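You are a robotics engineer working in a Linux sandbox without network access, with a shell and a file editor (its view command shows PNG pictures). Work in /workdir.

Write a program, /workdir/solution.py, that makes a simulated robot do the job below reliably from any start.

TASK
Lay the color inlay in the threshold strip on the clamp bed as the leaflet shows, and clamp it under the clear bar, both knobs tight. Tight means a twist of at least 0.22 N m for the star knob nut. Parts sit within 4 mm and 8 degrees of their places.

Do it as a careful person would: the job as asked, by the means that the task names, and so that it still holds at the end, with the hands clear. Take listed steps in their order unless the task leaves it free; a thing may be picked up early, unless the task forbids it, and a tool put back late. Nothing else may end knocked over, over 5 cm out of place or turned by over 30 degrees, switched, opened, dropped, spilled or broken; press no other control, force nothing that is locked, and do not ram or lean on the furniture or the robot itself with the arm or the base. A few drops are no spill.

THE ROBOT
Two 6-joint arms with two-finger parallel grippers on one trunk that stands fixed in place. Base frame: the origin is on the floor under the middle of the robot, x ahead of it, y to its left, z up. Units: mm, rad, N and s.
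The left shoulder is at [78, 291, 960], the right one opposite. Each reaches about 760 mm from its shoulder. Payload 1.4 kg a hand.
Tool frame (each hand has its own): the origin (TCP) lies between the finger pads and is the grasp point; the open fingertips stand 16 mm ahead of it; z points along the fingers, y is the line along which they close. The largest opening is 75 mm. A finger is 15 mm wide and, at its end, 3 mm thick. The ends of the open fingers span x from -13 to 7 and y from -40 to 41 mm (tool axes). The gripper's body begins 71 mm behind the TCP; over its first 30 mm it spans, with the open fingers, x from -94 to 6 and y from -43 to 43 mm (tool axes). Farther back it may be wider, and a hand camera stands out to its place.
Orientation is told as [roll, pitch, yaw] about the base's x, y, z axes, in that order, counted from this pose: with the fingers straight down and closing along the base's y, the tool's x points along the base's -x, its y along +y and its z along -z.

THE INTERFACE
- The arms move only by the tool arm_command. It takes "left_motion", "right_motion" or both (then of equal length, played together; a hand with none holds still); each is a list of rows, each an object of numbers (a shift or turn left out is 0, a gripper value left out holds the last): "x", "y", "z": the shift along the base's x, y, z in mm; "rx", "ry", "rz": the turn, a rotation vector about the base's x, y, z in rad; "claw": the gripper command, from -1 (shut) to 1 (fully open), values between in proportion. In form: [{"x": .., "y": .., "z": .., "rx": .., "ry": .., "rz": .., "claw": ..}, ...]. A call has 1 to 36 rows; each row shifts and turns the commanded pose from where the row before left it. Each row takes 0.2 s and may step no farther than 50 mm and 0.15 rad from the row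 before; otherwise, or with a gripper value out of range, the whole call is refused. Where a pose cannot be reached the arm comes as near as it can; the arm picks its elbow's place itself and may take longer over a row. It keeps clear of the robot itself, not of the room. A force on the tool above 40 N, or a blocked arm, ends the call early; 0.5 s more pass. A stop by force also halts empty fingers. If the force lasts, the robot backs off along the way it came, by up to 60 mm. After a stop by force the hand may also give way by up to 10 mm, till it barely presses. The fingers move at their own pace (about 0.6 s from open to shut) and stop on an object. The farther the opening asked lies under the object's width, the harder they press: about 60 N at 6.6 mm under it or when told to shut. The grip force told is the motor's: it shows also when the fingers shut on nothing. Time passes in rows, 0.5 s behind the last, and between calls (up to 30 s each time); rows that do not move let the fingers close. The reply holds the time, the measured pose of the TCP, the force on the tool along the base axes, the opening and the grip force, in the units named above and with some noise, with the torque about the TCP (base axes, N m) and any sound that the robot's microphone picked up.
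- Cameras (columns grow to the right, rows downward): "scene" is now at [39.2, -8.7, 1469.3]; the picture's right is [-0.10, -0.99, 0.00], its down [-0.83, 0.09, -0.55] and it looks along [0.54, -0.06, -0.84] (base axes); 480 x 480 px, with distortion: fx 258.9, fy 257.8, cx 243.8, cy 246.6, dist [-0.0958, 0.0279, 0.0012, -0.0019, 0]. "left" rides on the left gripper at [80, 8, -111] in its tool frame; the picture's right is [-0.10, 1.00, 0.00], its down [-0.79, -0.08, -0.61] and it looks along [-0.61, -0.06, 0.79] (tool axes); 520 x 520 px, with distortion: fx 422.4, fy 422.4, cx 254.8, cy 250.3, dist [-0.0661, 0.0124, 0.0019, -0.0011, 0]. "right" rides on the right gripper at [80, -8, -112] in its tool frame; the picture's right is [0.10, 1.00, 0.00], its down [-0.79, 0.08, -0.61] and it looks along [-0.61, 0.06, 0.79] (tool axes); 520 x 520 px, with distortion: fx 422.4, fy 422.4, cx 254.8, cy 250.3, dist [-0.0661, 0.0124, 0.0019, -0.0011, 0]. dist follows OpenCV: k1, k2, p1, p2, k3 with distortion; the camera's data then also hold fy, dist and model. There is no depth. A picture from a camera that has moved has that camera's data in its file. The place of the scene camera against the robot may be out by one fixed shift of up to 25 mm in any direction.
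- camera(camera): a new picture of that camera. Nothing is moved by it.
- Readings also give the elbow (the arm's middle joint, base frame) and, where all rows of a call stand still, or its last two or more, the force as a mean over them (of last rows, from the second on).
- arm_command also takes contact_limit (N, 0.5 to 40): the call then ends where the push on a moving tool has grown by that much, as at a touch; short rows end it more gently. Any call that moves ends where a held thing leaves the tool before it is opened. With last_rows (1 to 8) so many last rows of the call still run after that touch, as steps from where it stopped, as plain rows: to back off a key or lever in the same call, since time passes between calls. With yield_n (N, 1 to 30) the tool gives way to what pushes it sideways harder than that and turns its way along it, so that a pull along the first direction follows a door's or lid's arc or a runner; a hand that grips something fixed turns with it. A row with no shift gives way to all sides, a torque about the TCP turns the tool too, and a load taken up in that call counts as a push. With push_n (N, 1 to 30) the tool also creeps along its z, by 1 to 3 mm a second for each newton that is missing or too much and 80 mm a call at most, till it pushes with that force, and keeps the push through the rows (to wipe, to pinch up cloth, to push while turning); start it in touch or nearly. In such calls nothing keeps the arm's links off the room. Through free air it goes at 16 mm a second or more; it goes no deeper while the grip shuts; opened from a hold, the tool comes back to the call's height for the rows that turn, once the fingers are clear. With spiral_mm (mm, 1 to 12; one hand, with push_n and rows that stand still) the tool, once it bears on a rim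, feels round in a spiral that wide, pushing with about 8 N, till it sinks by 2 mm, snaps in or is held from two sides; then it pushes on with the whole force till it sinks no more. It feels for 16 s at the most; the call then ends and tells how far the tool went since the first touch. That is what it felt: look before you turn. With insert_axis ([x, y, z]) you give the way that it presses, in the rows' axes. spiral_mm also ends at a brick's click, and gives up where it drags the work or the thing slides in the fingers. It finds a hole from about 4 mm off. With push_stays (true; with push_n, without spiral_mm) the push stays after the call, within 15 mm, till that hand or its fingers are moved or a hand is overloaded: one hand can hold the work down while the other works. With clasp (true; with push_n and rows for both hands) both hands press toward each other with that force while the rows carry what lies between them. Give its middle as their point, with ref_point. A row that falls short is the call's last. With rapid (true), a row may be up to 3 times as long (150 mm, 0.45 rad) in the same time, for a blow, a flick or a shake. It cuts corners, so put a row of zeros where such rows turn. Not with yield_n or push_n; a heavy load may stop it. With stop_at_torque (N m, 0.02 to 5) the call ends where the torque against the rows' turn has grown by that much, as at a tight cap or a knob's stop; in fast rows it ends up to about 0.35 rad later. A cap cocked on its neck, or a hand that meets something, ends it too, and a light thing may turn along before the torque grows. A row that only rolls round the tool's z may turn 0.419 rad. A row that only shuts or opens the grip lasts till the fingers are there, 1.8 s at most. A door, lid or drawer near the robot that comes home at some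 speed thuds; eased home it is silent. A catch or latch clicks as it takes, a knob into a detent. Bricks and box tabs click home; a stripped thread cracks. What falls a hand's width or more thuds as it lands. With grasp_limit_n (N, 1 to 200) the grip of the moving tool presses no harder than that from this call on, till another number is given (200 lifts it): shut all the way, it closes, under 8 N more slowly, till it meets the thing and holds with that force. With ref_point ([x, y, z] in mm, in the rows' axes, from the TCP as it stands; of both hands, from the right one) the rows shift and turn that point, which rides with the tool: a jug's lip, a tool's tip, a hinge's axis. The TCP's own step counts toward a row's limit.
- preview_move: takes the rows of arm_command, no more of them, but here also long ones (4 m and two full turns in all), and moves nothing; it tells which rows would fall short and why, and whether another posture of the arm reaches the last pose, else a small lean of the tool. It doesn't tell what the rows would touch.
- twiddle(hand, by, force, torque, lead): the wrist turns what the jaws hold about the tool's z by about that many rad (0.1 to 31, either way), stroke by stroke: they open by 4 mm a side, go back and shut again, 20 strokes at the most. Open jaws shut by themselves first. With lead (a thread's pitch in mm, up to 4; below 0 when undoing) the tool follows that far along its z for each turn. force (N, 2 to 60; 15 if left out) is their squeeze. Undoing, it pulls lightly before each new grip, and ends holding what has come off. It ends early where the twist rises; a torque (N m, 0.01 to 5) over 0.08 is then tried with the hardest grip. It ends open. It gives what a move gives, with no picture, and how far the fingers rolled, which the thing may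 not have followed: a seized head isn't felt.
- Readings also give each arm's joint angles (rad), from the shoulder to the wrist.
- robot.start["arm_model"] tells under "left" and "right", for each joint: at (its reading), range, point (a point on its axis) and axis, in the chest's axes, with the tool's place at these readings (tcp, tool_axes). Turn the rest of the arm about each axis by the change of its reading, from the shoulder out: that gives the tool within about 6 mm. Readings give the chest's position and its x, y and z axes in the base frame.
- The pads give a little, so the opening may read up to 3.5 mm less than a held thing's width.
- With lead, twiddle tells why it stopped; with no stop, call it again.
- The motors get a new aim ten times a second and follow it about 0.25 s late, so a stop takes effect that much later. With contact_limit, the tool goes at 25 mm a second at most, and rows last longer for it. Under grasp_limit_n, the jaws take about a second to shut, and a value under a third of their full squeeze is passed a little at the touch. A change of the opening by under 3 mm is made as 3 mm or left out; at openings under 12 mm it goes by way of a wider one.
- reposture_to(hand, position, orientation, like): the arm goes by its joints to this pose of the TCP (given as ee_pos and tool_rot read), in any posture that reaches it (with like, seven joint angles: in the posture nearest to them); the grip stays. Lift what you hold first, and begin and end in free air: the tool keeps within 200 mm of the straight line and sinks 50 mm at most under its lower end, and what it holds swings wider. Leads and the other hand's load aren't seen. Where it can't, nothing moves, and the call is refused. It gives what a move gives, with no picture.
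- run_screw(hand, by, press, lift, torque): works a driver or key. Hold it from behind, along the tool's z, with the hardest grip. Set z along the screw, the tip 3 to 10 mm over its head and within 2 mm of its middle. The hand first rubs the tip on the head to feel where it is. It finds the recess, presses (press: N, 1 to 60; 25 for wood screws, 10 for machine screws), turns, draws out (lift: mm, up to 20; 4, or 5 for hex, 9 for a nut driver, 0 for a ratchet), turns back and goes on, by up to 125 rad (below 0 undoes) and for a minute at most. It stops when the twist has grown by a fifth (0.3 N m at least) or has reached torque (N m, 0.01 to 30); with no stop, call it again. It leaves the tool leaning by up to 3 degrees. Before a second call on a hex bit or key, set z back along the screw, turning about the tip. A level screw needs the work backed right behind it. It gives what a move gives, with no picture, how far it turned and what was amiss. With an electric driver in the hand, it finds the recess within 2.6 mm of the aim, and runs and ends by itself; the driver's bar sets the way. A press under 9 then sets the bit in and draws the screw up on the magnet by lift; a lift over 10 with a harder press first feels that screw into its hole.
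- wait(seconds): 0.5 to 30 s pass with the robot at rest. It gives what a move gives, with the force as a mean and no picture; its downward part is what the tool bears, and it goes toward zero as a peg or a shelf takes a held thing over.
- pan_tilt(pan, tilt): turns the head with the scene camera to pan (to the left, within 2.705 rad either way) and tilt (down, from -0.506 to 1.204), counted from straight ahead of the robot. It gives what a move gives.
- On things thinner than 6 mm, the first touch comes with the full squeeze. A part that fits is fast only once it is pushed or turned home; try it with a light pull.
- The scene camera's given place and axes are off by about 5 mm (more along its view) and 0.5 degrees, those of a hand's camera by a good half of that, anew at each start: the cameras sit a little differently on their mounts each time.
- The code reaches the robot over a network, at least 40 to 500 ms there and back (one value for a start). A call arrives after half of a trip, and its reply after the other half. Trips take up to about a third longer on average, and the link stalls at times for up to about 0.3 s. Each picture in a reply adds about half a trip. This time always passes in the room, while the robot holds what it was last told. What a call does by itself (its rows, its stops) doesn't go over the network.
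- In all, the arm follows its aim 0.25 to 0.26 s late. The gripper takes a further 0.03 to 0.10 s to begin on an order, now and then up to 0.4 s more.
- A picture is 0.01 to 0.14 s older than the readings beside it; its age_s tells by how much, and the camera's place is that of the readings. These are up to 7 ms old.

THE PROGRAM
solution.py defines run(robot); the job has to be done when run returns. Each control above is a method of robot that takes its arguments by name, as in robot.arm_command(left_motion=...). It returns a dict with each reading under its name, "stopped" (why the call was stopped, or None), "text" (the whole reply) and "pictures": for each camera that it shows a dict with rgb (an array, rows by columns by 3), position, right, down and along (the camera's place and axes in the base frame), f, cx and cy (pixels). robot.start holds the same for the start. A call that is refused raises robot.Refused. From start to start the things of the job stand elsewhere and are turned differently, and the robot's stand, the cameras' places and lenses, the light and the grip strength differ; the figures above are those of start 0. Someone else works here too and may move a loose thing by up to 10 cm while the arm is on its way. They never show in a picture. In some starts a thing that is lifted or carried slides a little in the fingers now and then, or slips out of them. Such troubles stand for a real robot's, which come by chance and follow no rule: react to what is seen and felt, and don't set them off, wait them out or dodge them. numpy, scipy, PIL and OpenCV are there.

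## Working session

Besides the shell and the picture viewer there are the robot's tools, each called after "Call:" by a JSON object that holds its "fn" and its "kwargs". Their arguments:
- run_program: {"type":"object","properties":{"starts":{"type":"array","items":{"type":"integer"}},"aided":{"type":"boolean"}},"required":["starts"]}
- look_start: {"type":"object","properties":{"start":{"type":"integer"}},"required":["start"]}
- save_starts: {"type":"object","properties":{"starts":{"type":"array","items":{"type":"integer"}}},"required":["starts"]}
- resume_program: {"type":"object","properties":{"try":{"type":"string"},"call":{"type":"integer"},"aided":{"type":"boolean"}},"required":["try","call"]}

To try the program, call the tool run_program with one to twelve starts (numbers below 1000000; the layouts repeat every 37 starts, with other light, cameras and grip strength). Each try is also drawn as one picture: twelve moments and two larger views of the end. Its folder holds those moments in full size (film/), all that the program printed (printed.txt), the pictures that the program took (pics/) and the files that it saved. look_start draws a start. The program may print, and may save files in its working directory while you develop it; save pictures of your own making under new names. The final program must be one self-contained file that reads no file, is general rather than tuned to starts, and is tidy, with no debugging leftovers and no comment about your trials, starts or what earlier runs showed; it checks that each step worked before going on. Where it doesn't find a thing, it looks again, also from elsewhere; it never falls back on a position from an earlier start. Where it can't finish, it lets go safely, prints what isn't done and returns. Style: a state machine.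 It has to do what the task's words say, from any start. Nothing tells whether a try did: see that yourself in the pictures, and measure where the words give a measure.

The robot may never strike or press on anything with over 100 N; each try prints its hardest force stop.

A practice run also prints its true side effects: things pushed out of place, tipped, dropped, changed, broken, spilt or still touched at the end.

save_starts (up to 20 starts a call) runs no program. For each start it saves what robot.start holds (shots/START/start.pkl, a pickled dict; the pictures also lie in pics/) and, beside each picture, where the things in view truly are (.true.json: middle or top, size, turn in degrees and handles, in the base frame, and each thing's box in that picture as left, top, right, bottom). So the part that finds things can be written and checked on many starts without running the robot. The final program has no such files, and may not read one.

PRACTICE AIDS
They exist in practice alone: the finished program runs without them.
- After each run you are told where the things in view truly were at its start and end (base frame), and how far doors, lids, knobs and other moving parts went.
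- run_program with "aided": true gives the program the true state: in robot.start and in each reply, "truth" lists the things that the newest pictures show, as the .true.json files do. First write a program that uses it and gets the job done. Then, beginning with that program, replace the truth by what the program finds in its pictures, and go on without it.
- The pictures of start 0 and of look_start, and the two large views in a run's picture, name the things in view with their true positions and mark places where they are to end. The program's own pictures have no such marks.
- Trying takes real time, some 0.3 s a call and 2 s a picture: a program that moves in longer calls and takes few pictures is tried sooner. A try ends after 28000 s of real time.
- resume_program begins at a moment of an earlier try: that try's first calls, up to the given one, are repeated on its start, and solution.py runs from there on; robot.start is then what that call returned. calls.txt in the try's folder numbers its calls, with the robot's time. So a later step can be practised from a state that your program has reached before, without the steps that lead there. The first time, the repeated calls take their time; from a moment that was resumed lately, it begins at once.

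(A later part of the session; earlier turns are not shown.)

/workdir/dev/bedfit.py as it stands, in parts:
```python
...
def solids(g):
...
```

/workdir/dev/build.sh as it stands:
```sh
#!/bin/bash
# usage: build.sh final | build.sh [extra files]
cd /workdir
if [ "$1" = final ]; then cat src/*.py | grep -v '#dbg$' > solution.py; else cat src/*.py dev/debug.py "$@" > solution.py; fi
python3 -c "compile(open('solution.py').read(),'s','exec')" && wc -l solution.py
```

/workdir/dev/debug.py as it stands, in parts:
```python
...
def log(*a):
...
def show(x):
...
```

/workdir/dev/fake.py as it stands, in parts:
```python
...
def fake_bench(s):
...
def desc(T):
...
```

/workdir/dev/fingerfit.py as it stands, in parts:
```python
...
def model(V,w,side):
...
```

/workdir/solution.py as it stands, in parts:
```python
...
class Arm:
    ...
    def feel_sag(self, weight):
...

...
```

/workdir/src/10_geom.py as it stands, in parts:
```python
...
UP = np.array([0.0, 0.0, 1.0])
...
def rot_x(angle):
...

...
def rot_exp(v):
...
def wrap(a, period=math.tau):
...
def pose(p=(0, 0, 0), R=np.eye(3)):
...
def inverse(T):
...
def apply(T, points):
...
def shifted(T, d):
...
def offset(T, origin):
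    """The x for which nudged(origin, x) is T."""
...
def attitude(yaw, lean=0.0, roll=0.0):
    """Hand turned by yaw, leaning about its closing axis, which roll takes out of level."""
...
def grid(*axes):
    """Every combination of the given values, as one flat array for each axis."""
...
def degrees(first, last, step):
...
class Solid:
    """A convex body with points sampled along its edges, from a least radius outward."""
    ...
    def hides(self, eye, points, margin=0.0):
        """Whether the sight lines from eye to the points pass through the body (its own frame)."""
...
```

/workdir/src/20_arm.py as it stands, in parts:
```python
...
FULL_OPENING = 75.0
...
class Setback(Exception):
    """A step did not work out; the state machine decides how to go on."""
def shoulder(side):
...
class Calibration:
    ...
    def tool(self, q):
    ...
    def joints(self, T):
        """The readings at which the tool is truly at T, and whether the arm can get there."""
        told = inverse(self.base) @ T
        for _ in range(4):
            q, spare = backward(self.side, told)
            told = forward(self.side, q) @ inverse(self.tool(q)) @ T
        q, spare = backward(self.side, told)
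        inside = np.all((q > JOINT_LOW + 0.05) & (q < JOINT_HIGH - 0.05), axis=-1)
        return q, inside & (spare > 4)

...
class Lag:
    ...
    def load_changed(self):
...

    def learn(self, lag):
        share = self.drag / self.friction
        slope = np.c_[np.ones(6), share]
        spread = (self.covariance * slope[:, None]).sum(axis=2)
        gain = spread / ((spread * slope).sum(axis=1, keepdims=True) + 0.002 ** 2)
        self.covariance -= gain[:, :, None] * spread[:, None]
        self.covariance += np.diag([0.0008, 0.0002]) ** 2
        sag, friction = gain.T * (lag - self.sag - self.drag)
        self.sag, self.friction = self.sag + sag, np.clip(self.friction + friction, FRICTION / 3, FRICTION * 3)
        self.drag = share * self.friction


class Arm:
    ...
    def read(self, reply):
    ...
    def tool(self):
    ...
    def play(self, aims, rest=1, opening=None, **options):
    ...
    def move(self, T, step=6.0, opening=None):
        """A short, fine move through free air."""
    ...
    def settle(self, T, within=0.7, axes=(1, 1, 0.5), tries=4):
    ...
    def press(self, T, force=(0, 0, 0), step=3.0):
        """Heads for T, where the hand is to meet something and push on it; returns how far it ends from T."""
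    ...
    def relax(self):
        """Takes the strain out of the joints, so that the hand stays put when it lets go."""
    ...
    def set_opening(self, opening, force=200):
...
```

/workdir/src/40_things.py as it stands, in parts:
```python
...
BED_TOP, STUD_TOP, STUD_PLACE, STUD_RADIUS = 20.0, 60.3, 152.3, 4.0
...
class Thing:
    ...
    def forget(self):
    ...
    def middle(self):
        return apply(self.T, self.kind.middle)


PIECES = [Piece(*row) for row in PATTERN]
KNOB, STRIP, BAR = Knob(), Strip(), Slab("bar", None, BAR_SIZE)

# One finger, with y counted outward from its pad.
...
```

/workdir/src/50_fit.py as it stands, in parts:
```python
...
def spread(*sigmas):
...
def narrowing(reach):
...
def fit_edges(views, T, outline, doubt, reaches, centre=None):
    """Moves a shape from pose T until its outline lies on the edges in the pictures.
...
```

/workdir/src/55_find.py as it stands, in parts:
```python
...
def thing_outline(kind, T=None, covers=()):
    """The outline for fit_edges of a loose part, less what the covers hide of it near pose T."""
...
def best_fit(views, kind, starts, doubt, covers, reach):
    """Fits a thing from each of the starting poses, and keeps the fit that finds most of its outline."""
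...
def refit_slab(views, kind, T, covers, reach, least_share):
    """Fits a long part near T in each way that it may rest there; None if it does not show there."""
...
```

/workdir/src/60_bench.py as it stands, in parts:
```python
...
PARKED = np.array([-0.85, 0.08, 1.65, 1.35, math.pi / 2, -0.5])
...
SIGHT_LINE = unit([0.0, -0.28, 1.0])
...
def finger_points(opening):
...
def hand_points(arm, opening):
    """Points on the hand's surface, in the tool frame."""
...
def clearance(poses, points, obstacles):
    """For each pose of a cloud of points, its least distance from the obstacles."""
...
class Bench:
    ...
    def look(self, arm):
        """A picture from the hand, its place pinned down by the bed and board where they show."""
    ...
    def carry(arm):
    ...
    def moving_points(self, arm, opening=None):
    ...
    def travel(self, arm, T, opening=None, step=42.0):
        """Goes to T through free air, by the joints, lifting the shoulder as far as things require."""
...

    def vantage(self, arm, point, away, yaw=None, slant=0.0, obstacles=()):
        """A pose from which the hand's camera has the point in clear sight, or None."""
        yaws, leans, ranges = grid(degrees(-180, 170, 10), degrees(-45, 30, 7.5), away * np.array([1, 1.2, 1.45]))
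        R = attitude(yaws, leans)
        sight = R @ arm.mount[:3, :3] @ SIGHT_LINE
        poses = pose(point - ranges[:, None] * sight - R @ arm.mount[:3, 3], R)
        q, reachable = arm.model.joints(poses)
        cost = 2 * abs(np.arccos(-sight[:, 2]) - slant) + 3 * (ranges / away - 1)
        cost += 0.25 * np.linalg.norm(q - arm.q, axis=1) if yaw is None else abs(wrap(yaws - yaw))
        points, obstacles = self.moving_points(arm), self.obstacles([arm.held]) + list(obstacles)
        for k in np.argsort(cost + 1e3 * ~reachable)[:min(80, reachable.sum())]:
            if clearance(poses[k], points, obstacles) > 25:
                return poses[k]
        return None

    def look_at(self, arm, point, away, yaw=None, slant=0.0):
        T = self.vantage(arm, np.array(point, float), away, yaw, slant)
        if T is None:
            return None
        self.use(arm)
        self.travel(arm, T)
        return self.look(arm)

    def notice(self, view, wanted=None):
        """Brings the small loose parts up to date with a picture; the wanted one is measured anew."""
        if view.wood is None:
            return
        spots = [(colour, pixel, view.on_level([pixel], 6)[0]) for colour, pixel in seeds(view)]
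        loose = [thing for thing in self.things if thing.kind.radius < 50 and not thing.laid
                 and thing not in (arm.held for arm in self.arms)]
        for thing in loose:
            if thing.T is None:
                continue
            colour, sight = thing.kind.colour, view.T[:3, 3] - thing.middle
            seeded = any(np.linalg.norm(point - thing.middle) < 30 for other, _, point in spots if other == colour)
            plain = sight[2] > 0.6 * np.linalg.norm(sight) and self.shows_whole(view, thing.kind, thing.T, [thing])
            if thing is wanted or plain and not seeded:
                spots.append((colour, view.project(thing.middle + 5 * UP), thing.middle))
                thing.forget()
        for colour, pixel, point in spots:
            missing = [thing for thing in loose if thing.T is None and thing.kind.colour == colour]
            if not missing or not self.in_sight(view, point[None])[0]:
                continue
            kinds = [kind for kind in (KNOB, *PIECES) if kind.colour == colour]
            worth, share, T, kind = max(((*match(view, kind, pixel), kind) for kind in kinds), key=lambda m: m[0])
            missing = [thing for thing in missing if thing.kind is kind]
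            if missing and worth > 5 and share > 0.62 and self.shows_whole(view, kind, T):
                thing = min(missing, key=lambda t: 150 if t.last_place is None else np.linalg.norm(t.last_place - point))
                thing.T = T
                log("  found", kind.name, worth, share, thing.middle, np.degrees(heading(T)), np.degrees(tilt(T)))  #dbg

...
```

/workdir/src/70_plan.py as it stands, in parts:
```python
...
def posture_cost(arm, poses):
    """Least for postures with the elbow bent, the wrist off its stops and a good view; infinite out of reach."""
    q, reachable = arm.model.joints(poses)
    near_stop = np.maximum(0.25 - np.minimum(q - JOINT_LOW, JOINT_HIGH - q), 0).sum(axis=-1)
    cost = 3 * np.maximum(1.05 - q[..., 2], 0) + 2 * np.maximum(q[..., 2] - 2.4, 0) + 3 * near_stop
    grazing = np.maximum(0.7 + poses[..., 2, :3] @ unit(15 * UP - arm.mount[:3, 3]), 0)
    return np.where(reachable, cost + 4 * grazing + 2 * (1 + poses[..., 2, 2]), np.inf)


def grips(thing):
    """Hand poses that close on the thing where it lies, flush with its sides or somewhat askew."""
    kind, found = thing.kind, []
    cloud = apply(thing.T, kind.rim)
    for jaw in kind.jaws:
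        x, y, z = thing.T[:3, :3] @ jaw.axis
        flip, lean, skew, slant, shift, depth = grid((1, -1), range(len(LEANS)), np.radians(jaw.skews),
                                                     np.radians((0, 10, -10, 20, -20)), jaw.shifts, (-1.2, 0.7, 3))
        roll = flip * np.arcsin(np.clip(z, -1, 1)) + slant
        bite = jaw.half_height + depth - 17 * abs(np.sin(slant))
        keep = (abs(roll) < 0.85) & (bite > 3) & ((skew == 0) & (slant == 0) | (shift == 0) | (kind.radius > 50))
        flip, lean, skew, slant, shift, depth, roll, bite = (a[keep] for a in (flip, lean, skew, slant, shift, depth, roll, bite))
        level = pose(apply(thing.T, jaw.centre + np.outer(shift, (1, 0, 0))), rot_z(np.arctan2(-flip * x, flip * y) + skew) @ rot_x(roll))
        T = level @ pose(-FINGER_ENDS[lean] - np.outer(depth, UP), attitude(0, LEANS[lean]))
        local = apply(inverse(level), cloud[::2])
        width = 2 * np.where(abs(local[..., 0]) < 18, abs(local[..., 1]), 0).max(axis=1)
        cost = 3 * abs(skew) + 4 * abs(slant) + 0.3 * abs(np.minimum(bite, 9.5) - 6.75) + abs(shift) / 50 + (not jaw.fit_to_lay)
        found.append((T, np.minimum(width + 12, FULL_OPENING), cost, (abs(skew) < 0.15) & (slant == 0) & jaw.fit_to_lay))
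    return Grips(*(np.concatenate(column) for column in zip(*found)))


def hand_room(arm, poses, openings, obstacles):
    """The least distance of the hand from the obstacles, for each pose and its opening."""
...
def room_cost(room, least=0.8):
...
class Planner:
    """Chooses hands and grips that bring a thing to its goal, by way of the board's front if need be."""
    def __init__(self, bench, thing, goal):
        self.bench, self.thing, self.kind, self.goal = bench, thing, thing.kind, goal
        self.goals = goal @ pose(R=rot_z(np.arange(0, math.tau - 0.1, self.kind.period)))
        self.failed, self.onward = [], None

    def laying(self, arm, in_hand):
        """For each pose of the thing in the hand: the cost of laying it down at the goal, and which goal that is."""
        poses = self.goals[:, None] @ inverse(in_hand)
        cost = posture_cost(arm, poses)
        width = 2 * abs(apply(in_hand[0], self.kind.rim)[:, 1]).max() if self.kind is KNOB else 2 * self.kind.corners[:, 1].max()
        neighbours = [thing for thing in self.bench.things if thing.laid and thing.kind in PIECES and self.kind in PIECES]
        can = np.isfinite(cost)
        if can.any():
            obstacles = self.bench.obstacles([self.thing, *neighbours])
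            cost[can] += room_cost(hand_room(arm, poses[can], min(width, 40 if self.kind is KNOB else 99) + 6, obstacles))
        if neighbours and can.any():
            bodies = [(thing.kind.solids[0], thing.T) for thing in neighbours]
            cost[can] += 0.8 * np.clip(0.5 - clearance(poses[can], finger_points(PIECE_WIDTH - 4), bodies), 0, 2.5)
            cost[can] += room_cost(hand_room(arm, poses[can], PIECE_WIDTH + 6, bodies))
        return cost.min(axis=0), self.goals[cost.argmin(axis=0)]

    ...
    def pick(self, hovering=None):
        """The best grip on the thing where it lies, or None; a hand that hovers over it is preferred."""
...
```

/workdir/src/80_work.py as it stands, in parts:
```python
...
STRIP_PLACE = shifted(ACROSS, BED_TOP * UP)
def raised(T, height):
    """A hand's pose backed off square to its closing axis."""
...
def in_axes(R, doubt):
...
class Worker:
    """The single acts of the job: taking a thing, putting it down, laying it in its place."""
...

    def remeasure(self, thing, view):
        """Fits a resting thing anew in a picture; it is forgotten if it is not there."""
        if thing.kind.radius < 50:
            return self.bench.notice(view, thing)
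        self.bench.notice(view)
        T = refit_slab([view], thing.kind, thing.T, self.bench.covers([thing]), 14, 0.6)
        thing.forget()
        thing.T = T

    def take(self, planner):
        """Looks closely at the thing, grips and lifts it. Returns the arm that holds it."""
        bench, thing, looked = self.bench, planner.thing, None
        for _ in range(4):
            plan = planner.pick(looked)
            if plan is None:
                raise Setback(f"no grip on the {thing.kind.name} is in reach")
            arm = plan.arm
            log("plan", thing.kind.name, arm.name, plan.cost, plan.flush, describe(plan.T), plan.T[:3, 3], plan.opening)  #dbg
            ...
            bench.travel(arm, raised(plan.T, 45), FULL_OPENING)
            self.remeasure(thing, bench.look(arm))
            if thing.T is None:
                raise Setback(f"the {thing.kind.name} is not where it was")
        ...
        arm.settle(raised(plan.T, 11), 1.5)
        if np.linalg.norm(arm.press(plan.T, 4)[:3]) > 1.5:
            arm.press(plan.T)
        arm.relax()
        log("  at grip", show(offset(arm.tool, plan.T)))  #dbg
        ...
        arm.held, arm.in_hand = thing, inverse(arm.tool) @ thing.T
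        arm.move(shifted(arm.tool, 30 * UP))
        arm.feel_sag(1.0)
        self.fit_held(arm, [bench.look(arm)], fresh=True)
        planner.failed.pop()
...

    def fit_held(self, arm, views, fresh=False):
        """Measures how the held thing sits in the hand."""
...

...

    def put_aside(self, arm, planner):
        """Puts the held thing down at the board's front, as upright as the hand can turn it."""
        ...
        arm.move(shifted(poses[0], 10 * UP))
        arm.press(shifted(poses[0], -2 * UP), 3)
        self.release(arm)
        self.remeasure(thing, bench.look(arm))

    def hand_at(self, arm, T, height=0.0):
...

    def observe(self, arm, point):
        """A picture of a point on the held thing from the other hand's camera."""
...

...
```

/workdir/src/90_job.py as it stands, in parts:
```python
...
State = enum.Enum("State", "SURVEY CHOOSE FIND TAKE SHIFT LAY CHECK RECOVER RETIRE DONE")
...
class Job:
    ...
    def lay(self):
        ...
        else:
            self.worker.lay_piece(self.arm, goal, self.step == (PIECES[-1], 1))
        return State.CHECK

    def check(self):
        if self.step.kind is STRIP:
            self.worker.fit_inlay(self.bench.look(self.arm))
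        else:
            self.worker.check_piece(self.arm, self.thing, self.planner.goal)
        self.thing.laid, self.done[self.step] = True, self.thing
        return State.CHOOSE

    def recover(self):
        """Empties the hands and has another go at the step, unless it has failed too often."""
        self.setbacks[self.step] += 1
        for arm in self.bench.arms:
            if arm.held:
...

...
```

View /tmp/m.png

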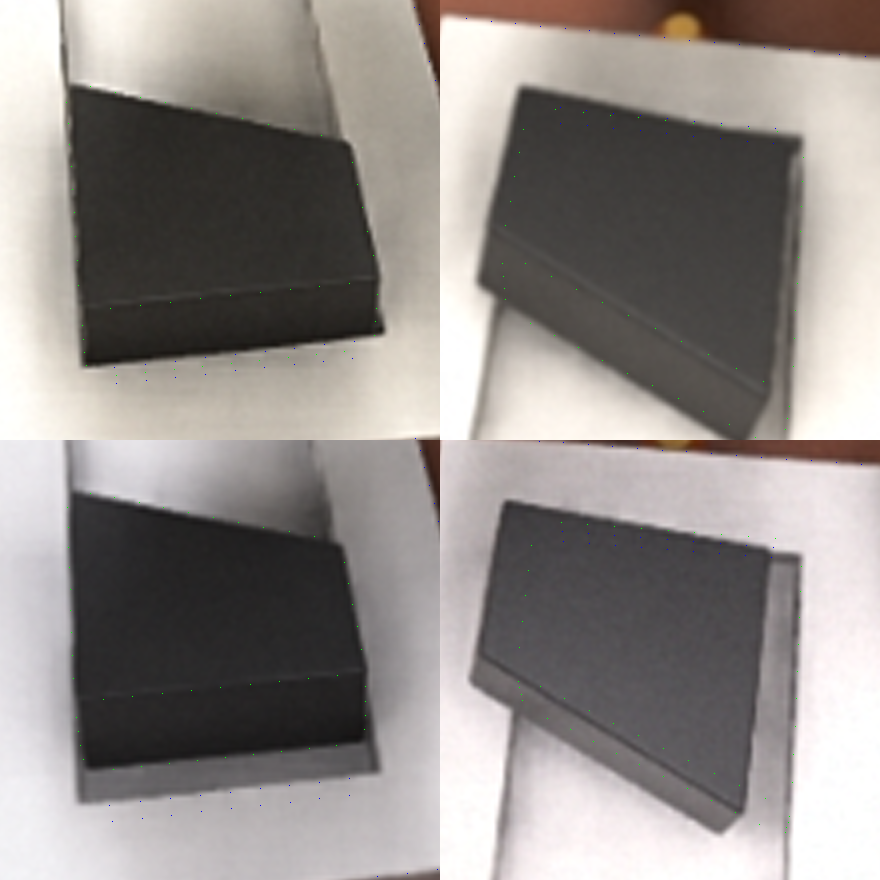

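```bash
cd /workdir && python3 - <<'E'
s=open('src/60_bench.py').read()
a=s.index('    def vantage('); b=s.index('    def look_at(')
s=s[:a]+'''    def vantage(self, arm, point, away, yaw=None, slant=0.0, busy=None):
        """A pose from which the hand's camera has the point in sight, clear of a busy hand; or None."""
        yaws, leans, ranges = grid(degrees(-180, 170, 10), degrees(-45, 30, 7.5), away * np.array([1, 1.2, 1.45]))
        R = attitude(yaws, leans)
        sight = R @ arm.mount[:3, :3] @ SIGHT_LINE
        eyes = point - ranges[:, None] * sight
        poses = pose(eyes - R @ arm.mount[:3, 3], R)
        q, usable = arm.model.joints(poses)
        cost = 2 * abs(np.arccos(-sight[:, 2]) - slant) + 3 * (ranges / away - 1)
        cost += 0.25 * np.linalg.norm(q - arm.q, axis=1) if yaw is None else abs(wrap(yaws - yaw))
        points, obstacles = self.moving_points(arm), self.obstacles([arm.held])
        if busy:
            hand = apply(busy.tool, hand_points(busy, busy.opening)[len(finger_points(0)):])
            usable &= ~Solid(hand, 1e3).hides(point, eyes, 15)
            whole = np.vstack([apply(busy.tool, finger_points(busy.opening)), hand, apply(busy.model.base, shoulder(busy.side))])
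            obstacles.append((Solid(whole, 1e3, fillet=45.0), np.eye(4)))
        for some in np.array_split(np.argsort(cost + 1e3 * ~usable)[:usable.sum()], 1 + usable.sum() // 40):
            if len(some) and len(clear := some[clearance(poses[some], points, obstacles) > 25]):
                return poses[clear[0]]
        return None

'''+s[b:]
s=s.replace('''        loose = [thing for thing in self.things if thing.kind.radius < 50 and not thing.laid
                 and thing not in (arm.held for arm in self.arms)]''','''        loose = [thing for thing in self.things if thing.kind.radius < 50 and not thing.laid and not thing.perched
                 and thing not in (arm.held for arm in self.arms)]''')
open('src/60_bench.py','w').write(s)

s=open('src/40_things.py').read()
s=s.replace('''        return apply(self.T, self.kind.middle)
''','''        return apply(self.T, self.kind.middle)

    @property
    def perched(self):
        return self.T is not None and self.middle[2] > BED_TOP
''')
open('src/40_things.py','w').write(s)

s=open('src/70_plan.py').read()
s=s.replace('cost = 3 * np.maximum(1.05 - q[..., 2], 0) + 2','cost = 3 * np.maximum(1.05 - q[..., 2], 0) + 15 * np.maximum(0.85 - q[..., 2], 0) + 2')
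s=s.replace('(-1.2, 0.7, 3))','(-1.5, 0.2, 3))').replace('abs(np.minimum(bite, 9.5) - 6.75)','abs(np.minimum(bite, 9.5) - 6.25)')
s=s.replace('''cost[can] += room_cost(hand_room(arm, poses[can], min(width, 40 if self.kind is KNOB else 99) + 6, obstacles))''','''cost[can] += room_cost(hand_room(arm, poses[can], min(width, 40 if self.kind is KNOB else 99) + 6, obstacles), -0.3)''')
s=s.replace('''np.arange(0, math.tau - 0.1, self.kind.period)''','''np.arange(0, math.tau - 0.1, 0.26 if self.kind is KNOB else self.kind.period)''')
open('src/70_plan.py','w').write(s)
s=open('src/20_arm.py').read()
s=s.replace('inside & (spare > 4)','inside & (spare > 3)')
open('src/20_arm.py','w').write(s)

s=open('src/80_work.py').read()
a=s.index('    def remeasure('); b=s.index('    def take(')
s=s[:a]+'''    def remeasure(self, thing, view):
        """Fits a resting thing anew in a picture; it is forgotten if it is not there."""
        if thing.perched:
            starts = [shifted(thing.T, (x, y, 0)) for x in (0, -4, 4) for y in (0, -4, 4)]
            fit = best_fit([view], thing.kind, starts, spread(3, 3, 1, 0.06, 0.06, 0.08), self.bench.covers([thing]), 8)
            T = fit.T if fit.share > 0.6 else None
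        elif thing.kind.radius < 50:
            return self.bench.notice(view, thing)
        else:
            self.bench.notice(view)
            T = refit_slab([view], thing.kind, thing.T, self.bench.covers([thing]), 14, 0.6)
        thing.forget()
        thing.T = T

'''+s[b:]
s=s.replace('''        if np.linalg.norm(arm.press(plan.T, 4)[:3]) > 1.5:
            arm.press(plan.T)
''','''        if np.linalg.norm(arm.press(plan.T, step=4)[:3]) > 1.3:
            arm.press(plan.T)
''')
s=s.replace('''        arm.move(shifted(arm.tool, 30 * UP))
        arm.feel_sag(1.0)
''','''        if thing.kind.radius > 50:
            arm.lag.load_changed()
        arm.move(shifted(arm.tool, 30 * UP))
''')
a=s.index('    def fit_held('); b=s.index('    def put_aside(')
s=s[:a]+'''    def fit_held(self, arm, views, fresh=False, slides=(0,)):
        """Measures how the held thing sits in the hand, trying it slid along its length by each of the slides."""
        thing, kind = arm.held, arm.held.kind
        starts = [arm.in_hand @ pose((slide, 0, 0)) for slide in slides]
        if fresh:
            jaw = max(kind.jaws, key=lambda jaw: abs(arm.in_hand[1, :3] @ jaw.axis))
            axis = arm.in_hand[:3, :3] @ jaw.axis
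            grip = apply(inverse(arm.in_hand), 12 * UP) * (1, 0, 1) if kind.radius > 50 else jaw.centre
            R = rot_exp(np.cross(axis, (0, np.sign(axis[1]), 0))) @ arm.in_hand[:3, :3]
            starts.append(pose(apply(arm.in_hand, grip) * (1, 0, 1) - R @ grip, R))
        turn = 2.5 / kind.radius if kind.radius < 50 else 0.02
        doubt = in_axes(arm.tool[:3, :3], spread(2.5, 1.5, 2, turn / 3, turn / 2, turn / 2))
        fit = best_fit(views, kind, arm.tool @ np.array(starts), doubt, self.bench.covers([thing]), 10)
        log("  held", fit.share, fit.count, "moved", show(offset(inverse(arm.tool) @ fit.T, arm.in_hand)), "opening", arm.opening)  #dbg
        if arm.opening < 6 or fit.share < 0.45:
            raise Setback(f"the {kind.name} does not sit in the hand as it should")
        thing.T, arm.in_hand = fit.T, inverse(arm.tool) @ fit.T

    def release(self, arm, opening=None):
        """Opens the fingers a little and draws the hand up."""
        self.bench.carry(arm)
        if arm.held and arm.held.kind.radius > 50:
            arm.lag.unload()
        arm.relax()
        arm.set_opening(arm.opening + 11 if opening is None else opening)
        arm.held = None
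        arm.move(raised(arm.tool, 40), 8)
        arm.play([], 3, FULL_OPENING)

'''+s[b:]
s=s.replace('''        arm.press(shifted(poses[0], -2 * UP), 3)
''','''        arm.press(shifted(poses[0], -UP), -0.5 * UP)
''')
a=s.index('    def observe(')
s=s[:a]+'''    def post_observer(self, arm, point):
        """Brings the other hand to where its camera sees a point near the busy one. Returns the hands that look."""
        bench, other = self.bench, self.bench.other(arm)
        T = bench.vantage(other, point, 220, None, 0.6, arm)
        if T is None:
            return [arm]
        bench.travel(other, T, FULL_OPENING)
        return [arm, other]

    def lay_slab(self, arm, goal, clear):
        """Brings the strip or the bar over its pins or studs, lines it up under both cameras and lowers it."""
        bench, thing = self.bench, arm.held
        bench.travel(arm, self.hand_at(arm, goal, STUD_TOP + 12 - goal[2, 3]))
        end = apply(goal, (0, 0, clear + 15)) + (0, arm.side * (thing.kind.size[0] / 2 - 20), 0)
        lookers = self.post_observer(arm, end)
        self.fit_held(arm, [bench.look(looker) for looker in lookers], slides=sorted(range(-72, 73, 8), key=abs))
        for aside in [(0, 0), (0, 0), (0, 2.5), (0, -2.5), (2, 0), (-2, 0)]:
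            aim = shifted(goal, (*aside, 0))
            arm.move(self.hand_at(arm, aim, clear + 6))
            self.fit_held(arm, [bench.look(looker) for looker in lookers])
            log("  over", show(offset(thing.T, goal)))  #dbg
            arm.settle(self.hand_at(arm, aim, clear + 3), 0.6)
            arm.press(self.hand_at(arm, aim, -1), -2 * UP)
            if offset(arm.tool, self.hand_at(arm, goal))[2] < clear / 2:
                arm.press(self.hand_at(arm, goal), -5 * UP)
                bench.look(lookers[-1])  #dbg
                self.release(arm)
                thing.T = STRIP_PLACE if thing is self.strip else goal
                return
            bench.look(lookers[-1])  #dbg
        raise Setback(f"the {thing.kind.name} does not go down in its place")

    def inlaid(self):
        return [thing for thing in self.bench.things if thing.laid and thing.kind in PIECES]

    def fit_inlay(self, view):
        """Fits the strip and the pieces in it as one body, so that they agree with this picture."""
        bench, strip = self.bench, self.strip
        parts = [strip] + self.inlaid()
        outlines = [(inverse(strip.T) @ part.T, thing_outline(part.kind, part.T, bench.covers([part]))) for part in parts]

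        def outline(view, eye, reach):
            for M, own in outlines:
                for points, tangents, out, likeness in own(view, apply(inverse(M), eye), reach):
                    yield apply(M, points), tangents @ M[:3, :3].T, out @ M[:3, :3].T, likeness

        fit = fit_edges([view], strip.T, outline, spread(0.7, 1.0, 0.3, 0.002, 0.002, 0.005), narrowing(8), STRIP_PLACE)
        log("  inlay", fit.share, fit.count, show(offset(fit.T, STRIP_PLACE)))  #dbg
        if fit.share > 0.5:
            for part, (M, _) in zip(parts, outlines):
                part.T = fit.T @ M
        return fit

    def lay_piece(self, arm, goal):
        """Sets a piece into the groove by feel.

        It comes down tipped, a little aside and inward of its seat, so that its low edge is sure to
        enter. That edge is drawn against its wall, the piece is levelled and slid out to its neighbour.
        """
        bench, kind = self.bench, arm.held.kind
        seat = inverse(self.strip.T) @ goal
        inward = -np.sign(seat[0, 3]) * np.eye(3)[0]
        slides = np.arange(-2, 12, 0.25)
        ends = [(solid, self.strip.T) for solid in STRIP.solids[3:]] + [(p.kind.solids[0], p.T) for p in self.inlaid()]
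        room = clearance(self.strip.T @ shifted(seat, np.outer(slides, inward)), kind.rim, ends)
        gap, home, snug = slides[np.minimum(room, 4).argmax()], slides[(room > 0).argmax()], room.max() < 4
        outward, to_wall = -self.strip.T[:3, :3] @ inward, kind.long_side * goal[:3, 1]

        def hand(height, slide=gap, aside=2.5, tip=math.radians(4.5)):
            across = -kind.long_side * aside
            T = shifted(seat, slide * inward) @ pose((kind.slant * across, across, height), rot_x(-kind.long_side * tip))
            return self.hand_at(arm, self.strip.T @ T)

        log("  gap", gap, home, room.max())  #dbg
        bench.travel(arm, hand(40))
        for _ in range(3):
            arm.move(hand(18))
            view = bench.look(arm)
            self.fit_inlay(view)
            self.fit_held(arm, [view])
            arm.settle(hand(16), 0.8 if snug else 1.5)
            if not snug:
                arm.settle(hand(7), 1.0)
            if arm.press(hand(1), -1.0 * UP)[2] > 5:
                continue
            arm.press(hand(1.2, aside=-0.5), 1.6 * to_wall - 0.7 * UP)
            arm.press(hand(0, aside=-0.5, tip=0), 0.8 * to_wall - 1.8 * UP)
            if not snug:
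                arm.press(hand(0, home, 0, 0), 1.6 * outward - 0.7 * UP)
            return self.release(arm)
        raise Setback(f"the {kind.name} does not go into the groove")

    def piece_is_seated(self, view, thing, goal):
        """Whether a piece that was let go looks more like lying in the groove than riding on a rim."""
        seat = inverse(self.strip.T) @ goal
        self.fit_inlay(view)
        inward = -np.sign(seat[0, 3]) * np.eye(3)[0]
        covers, fits = self.bench.covers([thing]), []
        for asides, doubt in (((0,), spread(0.4, 2, 0.15, 0.003, 0.003, 0.012)),
                              ((-8, -5, -2, 2, 5, 8), spread(1.5, 2, 0.15, 0.003, 0.003, 0.04))):
            starts = [self.strip.T @ shifted(seat, slide * inward) @ pose((0, aside, 1.5 * bool(aside)), rot_x(0.1 * np.sign(aside)))
                      for slide in (0, 2.5, 5) for aside in asides]
            fits.append(best_fit([view], thing.kind, starts, doubt, covers, 6))
        seated, riding = fits
        slide = float((apply(inverse(self.strip.T), seated.T[:3, 3]) - seat[:3, 3]) @ inward)
        log("  lies", seated.share, seated.count, "riding", riding.share, riding.count, "slide", slide)  #dbg
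        if seated.share < 0.7 or seated.count * seated.share < 0.92 * riding.count * riding.share:
            thing.T = riding.T if riding.share > 0.6 else thing.T
            return False
        thing.T = self.strip.T @ shifted(seat, slide * inward)
        for other in self.inlaid():
            at = inverse(self.strip.T) @ other.T
            own = min(other.kind.seats, key=lambda place: abs(place[0, 3] - at[0, 3]))
            if own[0, 3] * seat[0, 3] > 0 and (at[:3, 3] - own[:3, 3]) @ inward > slide:
                other.T = self.strip.T @ shifted(own, slide * inward)
        return True
'''
open('src/80_work.py','w').write(s)

s=open('src/20_arm.py').read()
s=s.replace('''    def learn(self, lag):''','''    def unload(self):
        self.sag = np.zeros(6)
        self.load_changed()

    def learn(self, lag):''')
open('src/20_arm.py','w').write(s)

s=open('src/90_job.py').read()
s=s.replace("self.worker.lay_piece(self.arm, goal, self.step == (PIECES[-1], 1))","self.worker.lay_piece(self.arm, goal)")
a=s.index('    def check('); b=s.index('    def recover(')
s=s[:a]+'''    def check(self):
        view = self.bench.look(self.arm)
        if self.step.kind is STRIP:
            in_place = self.worker.fit_inlay(view).share > 0.7
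        else:
            in_place = self.worker.piece_is_seated(view, self.thing, self.planner.goal)
        if not in_place:
            raise Setback(f"the {self.thing.kind.name} does not lie in its place")
        self.thing.laid, self.done[self.step] = True, self.thing
        return State.CHOOSE

'''+s[b:]
open('src/90_job.py','w').write(s)
E
cat > /tmp/a.py <<'E'
exec(open('/workdir/dev/fake.py').read())
for s in range(20):
    b=fake_bench(s); w=Worker(b); th=w.strip
    p=Planner(b,th,STRIP_PLACE); plan=p.pick(); arm=plan.arm
    arm.held=th; arm.in_hand=inverse(plan.T)@th.T; arm.opening=56
    c,g=p.laying(arm,arm.in_hand[None]); T=w.hand_at(arm,g[0],52)
    arm.q=arm.model.joints(T)[0]; b.carry(arm); o=b.other(arm); o.q=PARKED
    end=apply(g[0],(0,0,23))+(0,arm.side*112,0); t=time.time()
    V=b.vantage(o,end,220,None,0.6,arm)
    print(s,arm.name,round(plan.cost,1),plan.flush,desc(T),'obs',None if V is None else (desc(V),np.rint((V@o.mount)[:3,3]-end).tolist()),round(time.time()-t,1))
E
python3 /tmp/a.py
```

```text
0 right 1.2 True y-90 l30 r0 obs ('y-60 l-38 r0', [-88.0, 168.0, 112.0]) 0.0
1 right 1.2 True y-82 l24 r0 obs ('y-60 l-38 r0', [-88.0, 168.0, 112.0]) 0.0
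2 left 0.6 True y90 l12 r0 obs ('y90 l-45 r0', [8.0, -202.0, 86.0]) 0.0
3 right 1.0 True y-82 l24 r0 obs ('y-60 l-38 r0', [-88.0, 168.0, 112.0]) 0.0
4 right 0.0 True y90 l0 r0 obs ('y-80 l-37 r0', [-30.0, 226.0, 134.0]) 0.1
5 left 0.9 True y90 l12 r0 obs ('y90 l-45 r0', [8.0, -202.0, 86.0]) 0.0
6 left 2.1 True y90 l36 r0 obs ('y70 l-23 r0', [-45.0, -148.0, 157.0]) 0.0
7 right 1.9 True y-90 l36 r0 obs ('y-70 l-23 r0', [-45.0, 148.0, 157.0]) 0.0
8 right 0.1 True y90 l-12 r0 obs ('y-90 l-45 r0', [8.0, 202.0, 86.0]) 0.0
9 right 1.9 True y-90 l36 r0 obs ('y-70 l-23 r0', [-45.0, 148.0, 157.0]) 0.0
10 right 2.3 True y-90 l36 r0 obs ('y-70 l-23 r0', [-45.0, 148.0, 157.0]) 0.0
11 left 0.3 True y90 l12 r0 obs ('y90 l-45 r0', [8.0, -202.0, 86.0]) 0.0
12 right 1.3 True y-90 l30 r0 obs ('y-60 l-38 r0', [-88.0, 168.0, 112.0]) 0.0
13 right 0.0 True y90 l0 r0 obs ('y-80 l-37 r0', [-30.0, 226.0, 134.0]) 0.0
14 right 0.1 True y90 l-12 r0 obs ('y-90 l-45 r0', [8.0, 202.0, 86.0]) 0.0
15 left 0.6 True y90 l12 r0 obs ('y90 l-45 r0', [8.0, -202.0, 86.0]) 0.0
16 right 1.1 True y-90 l30 r0 obs ('y-60 l-38 r0', [-88.0, 168.0, 112.0]) 0.0
17 left 0.8 True y90 l12 r0 obs ('y90 l-45 r0', [8.0, -202.0, 86.0]) 0.0
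18 left 0.0 True y-90 l0 r0 obs ('y80 l-37 r0', [-30.0, -226.0, 134.0]) 0.0
19 right 0.4 True y-90 l12 r0 obs ('y-90 l-45 r0', [8.0, 202.0, 86.0]) 0.0
```

```bash
cd /workdir && python3 - <<'E'
s=open('src/60_bench.py').read()
s=s.replace('''            usable &= ~Solid(hand, 1e3).hides(point, eyes, 15)
''','''            usable &= ~Solid(hand, 1e3).hides(point, eyes, 15)
            cost += 1.5 * abs(sight @ np.cross(UP, busy.tool[:3, 1]))
''')
open('src/60_bench.py','w').write(s)
s=open('src/80_work.py').read()
a=s.index('        for aside in [(0, 0), (0, 0)'); b=s.index('    def inlaid(')
s=s[:a]+'''
        def height():
            bench.carry(arm)
            log("  ends", apply(inverse(goal) @ thing.T, ends).ravel())  #dbg
            return apply(thing.T, ends)[:, 2].max() - goal[2, 3]

        def sinks(level, force):
            arm.press(self.hand_at(arm, aim, level), -force * UP)
            return height() < level + 4

        for aside in [(0, 0), (0, 0), (0, 2.5), (0, -2.5), (2, 0), (-2, 0)]:
            aim = shifted(goal, (*aside, 0))
            arm.move(self.hand_at(arm, aim, clear + 6))
            self.fit_held(arm, [bench.look(looker) for looker in lookers])
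            log("  over", show(offset(thing.T, goal)))  #dbg
            arm.settle(self.hand_at(arm, aim, clear + 3), 0.6)
            if sinks(clear - 7, 1.0) and sinks(0, 3.0):
                self.fit_held(arm, [bench.look(looker) for looker in lookers])
                if height() < 3:
                    self.release(arm)
                    thing.T = STRIP_PLACE if thing is self.strip else goal
                    return
            bench.look(lookers[-1])  #dbg
        raise Setback(f"the {thing.kind.name} does not go down in its place")

'''+s[b:]
s=s.replace('''        end = apply(goal, (0, 0, clear + 15)) + (0, arm.side * (thing.kind.size[0] / 2 - 20), 0)
        lookers = self.post_observer(arm, end)
''','''        ends = np.outer((1, -1), (thing.kind.size[0] / 2 - 18, 0, 0))
        lookers = self.post_observer(arm, np.array([0, arm.side * ends[0, 0], goal[2, 3] + clear + 15]))
''')
open('src/80_work.py','w').write(s)
E
python3 /tmp/a.py | cut -d' ' -f1,2,5- | head -12; dev/build.sh
```

```text
0 right y-90 l30 r0 obs ('y-50 l-38 r0', [-116.0, 150.0, 112.0]) 0.0
1 right y-82 l24 r0 obs ('y-60 l-38 r0', [-88.0, 168.0, 112.0]) 0.0
2 left y90 l12 r0 obs ('y90 l-45 r0', [8.0, -202.0, 86.0]) 0.0
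3 right y-82 l24 r0 obs ('y-60 l-38 r0', [-88.0, 168.0, 112.0]) 0.0
4 right y90 l0 r0 obs ('y-80 l-37 r0', [-30.0, 226.0, 134.0]) 0.1
5 left y90 l12 r0 obs ('y90 l-45 r0', [8.0, -202.0, 86.0]) 0.0
6 left y90 l36 r0 obs ('y70 l-23 r0', [-45.0, -148.0, 157.0]) 0.0
7 right y-90 l36 r0 obs ('y-70 l-23 r0', [-45.0, 148.0, 157.0]) 0.0
8 right y90 l-12 r0 obs ('y80 l30 r0', [-3.0, 38.0, 261.0]) 0.0
9 right y-90 l36 r0 obs ('y-70 l-23 r0', [-45.0, 148.0, 157.0]) 0.0
10 right y-90 l36 r0 obs ('y-70 l-23 r0', [-45.0, 148.0, 157.0]) 0.0
11 left y90 l12 r0 obs ('y90 l-45 r0', [8.0, -202.0, 86.0]) 0.0
2046 solution.py
```

Call:
{"fn": "run_program", "kwargs": {"starts": [1,3,7,8]}}

```text
start 1: the program ran to its end; ended at 871 s after 450 calls; force stops 0; side effects: none; picture: runs/018_start1/film.png
truly, at the start (base frame, mm): grooved threshold strip middle [402.0, -20.0, 758.0], turned -90.0 degrees; blue inlay piece middle [387.0, 210.0, 758.0], turned -80.0 degrees; blue inlay piece middle [432.0, -434.0, 746.0], turned -71.0 degrees; brown inlay piece middle [360.0, -247.0, 758.0], turned -89.0 degrees; brown inlay piece middle [599.0, -347.0, 758.0], turned 49.0 degrees; green inlay piece middle [342.0, -468.0, 746.0], turned 159.0 degrees; green inlay piece middle [375.0, 334.0, 758.0], turned 130.0 degrees; pink inlay piece middle [536.0, 308.0, 758.0], turned 97.0 degrees; pink inlay piece middle [533.0, 389.0, 754.0], turned 162.0 degrees; black inlay piece middle [468.0, 282.0, 758.0], turned -149.0 degrees; black inlay piece middle [524.0, -378.0, 758.0], turned 14.0 degrees; clear pressure bar middle [647.0, -54.0, 758.0], turned 96.0 degrees; star knob nut middle [575.0, 247.0, 763.0], turned -70.0 degrees; star knob nut middle [361.0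, -410.0, 763.0], turned -15.0 degrees; inlay clamp bed middle [517.0, -20.0, 782.0], turned -90.0 degrees; inlay parts board middle [497.0, -20.0, 746.0], turned -90.0 degrees
truly, at the end (base frame, mm): grooved threshold strip middle [517.0, -20.0, 778.0], turned -90.0 degrees; blue inlay piece middle [387.0, 210.0, 758.0], turned -80.0 degrees; blue inlay piece middle [432.0, -434.0, 746.0], turned -71.0 degrees; brown inlay piece middle [360.0, -247.0, 758.0], turned -89.0 degrees; brown inlay piece middle [599.0, -347.0, 758.0], turned 49.0 degrees; green inlay piece middle [342.0, -468.0, 746.0], turned 159.0 degrees; green inlay piece middle [375.0, 334.0, 758.0], turned 130.0 degrees; pink inlay piece middle [396.0, -65.0, 758.0], turned 16.0 degrees; pink inlay piece middle [533.0, 389.0, 754.0], turned 162.0 degrees; black inlay piece middle [518.0, 85.0, 787.0], turned 90.0 degrees; black inlay piece middle [517.0, -125.0, 787.0], turned -90.0 degrees; clear pressure bar middle [647.0, -54.0, 758.0], turned 96.0 degrees; star knob nut middle [575.0, 247.0, 763.0], turned -70.0 degrees; star knob nut middle [361.0, -410.0, 763.0], turned -15.0 degrees
Not done: pink piece, pink piece, green piece, green piece, brown piece, brown piece, blue piece, blue piece (no grip will do for laying the pink piece).

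start 3: the program ran to its end; ended at 576 s after 291 calls; force stops 0; side effects: none; picture: runs/018_start3/film.png
truly, at the start (base frame, mm): grooved threshold strip middle [412.0, 17.0, 758.0], turned -84.0 degrees; blue inlay piece middle [410.0, 364.0, 758.0], turned 11.0 degrees; blue inlay piece middle [355.0, -270.0, 758.0], turned 155.0 degrees; brown inlay piece middle [663.0, -234.0, 754.0], turned 70.0 degrees; brown inlay piece middle [521.0, -328.0, 758.0], turned 164.0 degrees; green inlay piece middle [603.0, -234.0, 758.0], turned -179.0 degrees; green inlay piece middle [518.0, 287.0, 758.0], turned -10.0 degrees; pink inlay piece middle [360.0, 221.0, 758.0], turned -121.0 degrees; pink inlay piece middle [593.0, 329.0, 758.0], turned -125.0 degrees; black inlay piece middle [483.0, 369.0, 758.0], turned -24.0 degrees; black inlay piece middle [453.0, -382.0, 758.0], turned 48.0 degrees; clear pressure bar middle [617.0, -20.0, 758.0], turned -90.0 degrees; star knob nut middle [447.0, 211.0, 763.0], turned 169.0 degrees; star knob nut middle [587.0, -305.0, 763.0], turned -172.0 degrees
truly, at the end (base frame, mm): grooved threshold strip middle [517.0, -20.0, 778.0], turned -90.0 degrees; blue inlay piece middle [410.0, 364.0, 758.0], turned 11.0 degrees; blue inlay piece middle [355.0, -270.0, 758.0], turned 155.0 degrees; brown inlay piece middle [663.0, -234.0, 753.0], turned 70.0 degrees; brown inlay piece middle [521.0, -328.0, 758.0], turned 164.0 degrees; green inlay piece middle [603.0, -234.0, 758.0], turned -179.0 degrees; green inlay piece middle [518.0, 287.0, 758.0], turned -10.0 degrees; pink inlay piece middle [360.0, 221.0, 758.0], turned -121.0 degrees; pink inlay piece middle [593.0, 329.0, 758.0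], turned -125.0 degrees; black inlay piece middle [517.0, 85.0, 787.0], turned 90.0 degrees; black inlay piece middle [516.0, -126.0, 787.0], turned -90.0 degrees; clear pressure bar middle [617.0, -20.0, 758.0], turned -90.0 degrees; star knob nut middle [447.0, 211.0, 763.0], turned 169.0 degrees; star knob nut middle [587.0, -305.0, 763.0], turned -172.0 degrees
Not done: black piece, pink piece, pink piece, green piece, green piece, brown piece, brown piece, blue piece, blue piece (the black piece does not lie in its place).

start 7: the program ran to its end; ended at 827 s after 423 calls; force stops 0; side effects: none; picture: runs/018_start7/film.png
truly, at the start (base frame, mm): grooved threshold strip middle [402.0, -93.0, 758.0], turned -90.0 degrees; blue inlay piece middle [562.0, 280.0, 758.0], turned -82.0 degrees; blue inlay piece middle [580.0, -313.0, 758.0], turned -89.0 degrees; brown inlay piece middle [375.0, -295.0, 752.0], turned -105.0 degrees; brown inlay piece middle [545.0, -248.0, 758.0], turned 173.0 degrees; green inlay piece middle [403.0, -352.0, 758.0], turned 98.0 degrees; green inlay piece middle [472.0, 206.0, 758.0], turned 55.0 degrees; pink inlay piece middle [419.0, 371.0, 758.0], turned -177.0 degrees; pink inlay piece middle [472.0, 269.0, 758.0], turned 112.0 degrees; black inlay piece middle [567.0, 390.0, 753.0], turned -4.0 degrees; black inlay piece middle [649.0, -291.0, 758.0], turned -127.0 degrees; clear pressure bar middle [729.0, -85.0, 754.0], turned -77.0 degrees; star knob nut middle [617.0, 303.0, 763.0], turned -93.0 degrees; star knob nut middle [579.0, -389.0, 763.0], turned 59.0 degrees; inlay parts board middle [547.0, -20.0, 746.0], turned -90.0 degrees; inlay clamp bed middle [567.0, -20.0,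 782.0], turned -90.0 degrees
truly, at the end (base frame, mm): grooved threshold strip middle [567.0, -20.0, 778.0], turned -90.0 degrees; blue inlay piece middle [562.0, 280.0, 758.0], turned -82.0 degrees; blue inlay piece middle [580.0, -313.0, 758.0], turned -89.0 degrees; brown inlay piece middle [372.0, -294.0, 746.0], turned -105.0 degrees; brown inlay piece middle [545.0, -248.0, 758.0], turned 173.0 degrees; green inlay piece middle [403.0, -352.0, 758.0], turned 98.0 degrees; green inlay piece middle [567.0, 41.0, 787.0], turned 91.0 degrees; pink inlay piece middle [567.0, -103.0, 787.0], turned -92.0 degrees; pink inlay piece middle [566.0, 65.0, 787.0], turned 90.0 degrees; black inlay piece middle [567.0, 85.0, 787.0], turned 90.0 degrees; black inlay piece middle [567.0, -125.0, 787.0], turned -91.0 degrees; clear pressure bar middle [730.0, -85.0, 754.0], turned -77.0 degrees; star knob nut middle [617.0, 303.0, 763.0], turned -93.0 degrees; star knob nut middle [579.0, -389.0, 763.0], turned 59.0 degrees
Not done: green piece, green piece, brown piece, brown piece, blue piece, blue piece (the left arm does not reach there).

start 8: the program ran to its end; ended at 1078 s after 595 calls; force stops 0; side effects: none; picture: runs/018_start8/film.png
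truly, at the start (base frame, mm): grooved threshold strip middle [352.0, -20.0, 758.0], turned -90.0 degrees; blue inlay piece middle [337.0, 210.0, 758.0], turned -80.0 degrees; blue inlay piece middle [576.0, -235.0, 758.0], turned -79.0 degrees; brown inlay piece middle [306.0, -367.0, 758.0], turned 86.0 degrees; brown inlay piece middle [464.0, -446.0, 746.0], turned 26.0 degrees; green inlay piece middle [285.0, -222.0, 755.0], turned 130.0 degrees; green inlay piece middle [434.0, 210.0, 758.0], turned -137.0 degrees; pink inlay piece middle [555.0, 213.0, 758.0], turned 21.0 degrees; pink inlay piece middle [325.0, 315.0, 758.0], turned 124.0 degrees; black inlay piece middle [351.0, 392.0, 753.0], turned 168.0 degrees; black inlay piece middle [322.0, -450.0, 746.0], turned 75.0 degrees; clear pressure bar middle [635.0, -136.0, 746.0], turned -91.0 degrees; star knob nut middle [478.0, 320.0, 763.0], turned 137.0 degrees; star knob nut middle [278.0, -295.0, 752.0], turned 136.0 degrees; inlay clamp bed middle [467.0, -20.0, 782.0], turned -90.0 degrees; inlay parts board middle [447.0, -20.0, 746.0], turned -90.0 degrees
truly, at the end (base frame, mm): grooved threshold strip middle [466.0, -19.0, 778.0], turned -90.0 degrees; blue inlay piece middle [337.0, 210.0, 758.0], turned -80.0 degrees; blue inlay piece middle [576.0, -235.0, 758.0], turned -79.0 degrees; brown inlay piece middle [306.0, -367.0, 758.0], turned 86.0 degrees; brown inlay piece middle [464.0, -446.0, 746.0], turned 26.0 degrees; green inlay piece middle [283.0, -222.0, 755.0], turned 127.0 degrees; green inlay piece middle [472.0, 39.0, 789.0], turned 90.0 degrees; pink inlay piece middle [466.0, 66.0, 787.0], turned -89.0 degrees; pink inlay piece middle [467.0, -104.0, 787.0], turned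 90.0 degrees; black inlay piece middle [467.0, 86.0, 787.0], turned 90.0 degrees; black inlay piece middle [466.0, -125.0, 787.0], turned -90.0 degrees; clear pressure bar middle [635.0, -136.0, 746.0], turned -91.0 degrees; star knob nut middle [478.0, 320.0, 763.0], turned 137.0 degrees; star knob nut middle [277.0, -295.0, 752.0], turned 136.0 degrees
Not done: green piece, green piece, brown piece, brown piece, blue piece, blue piece (the green piece does not lie in its place).
```

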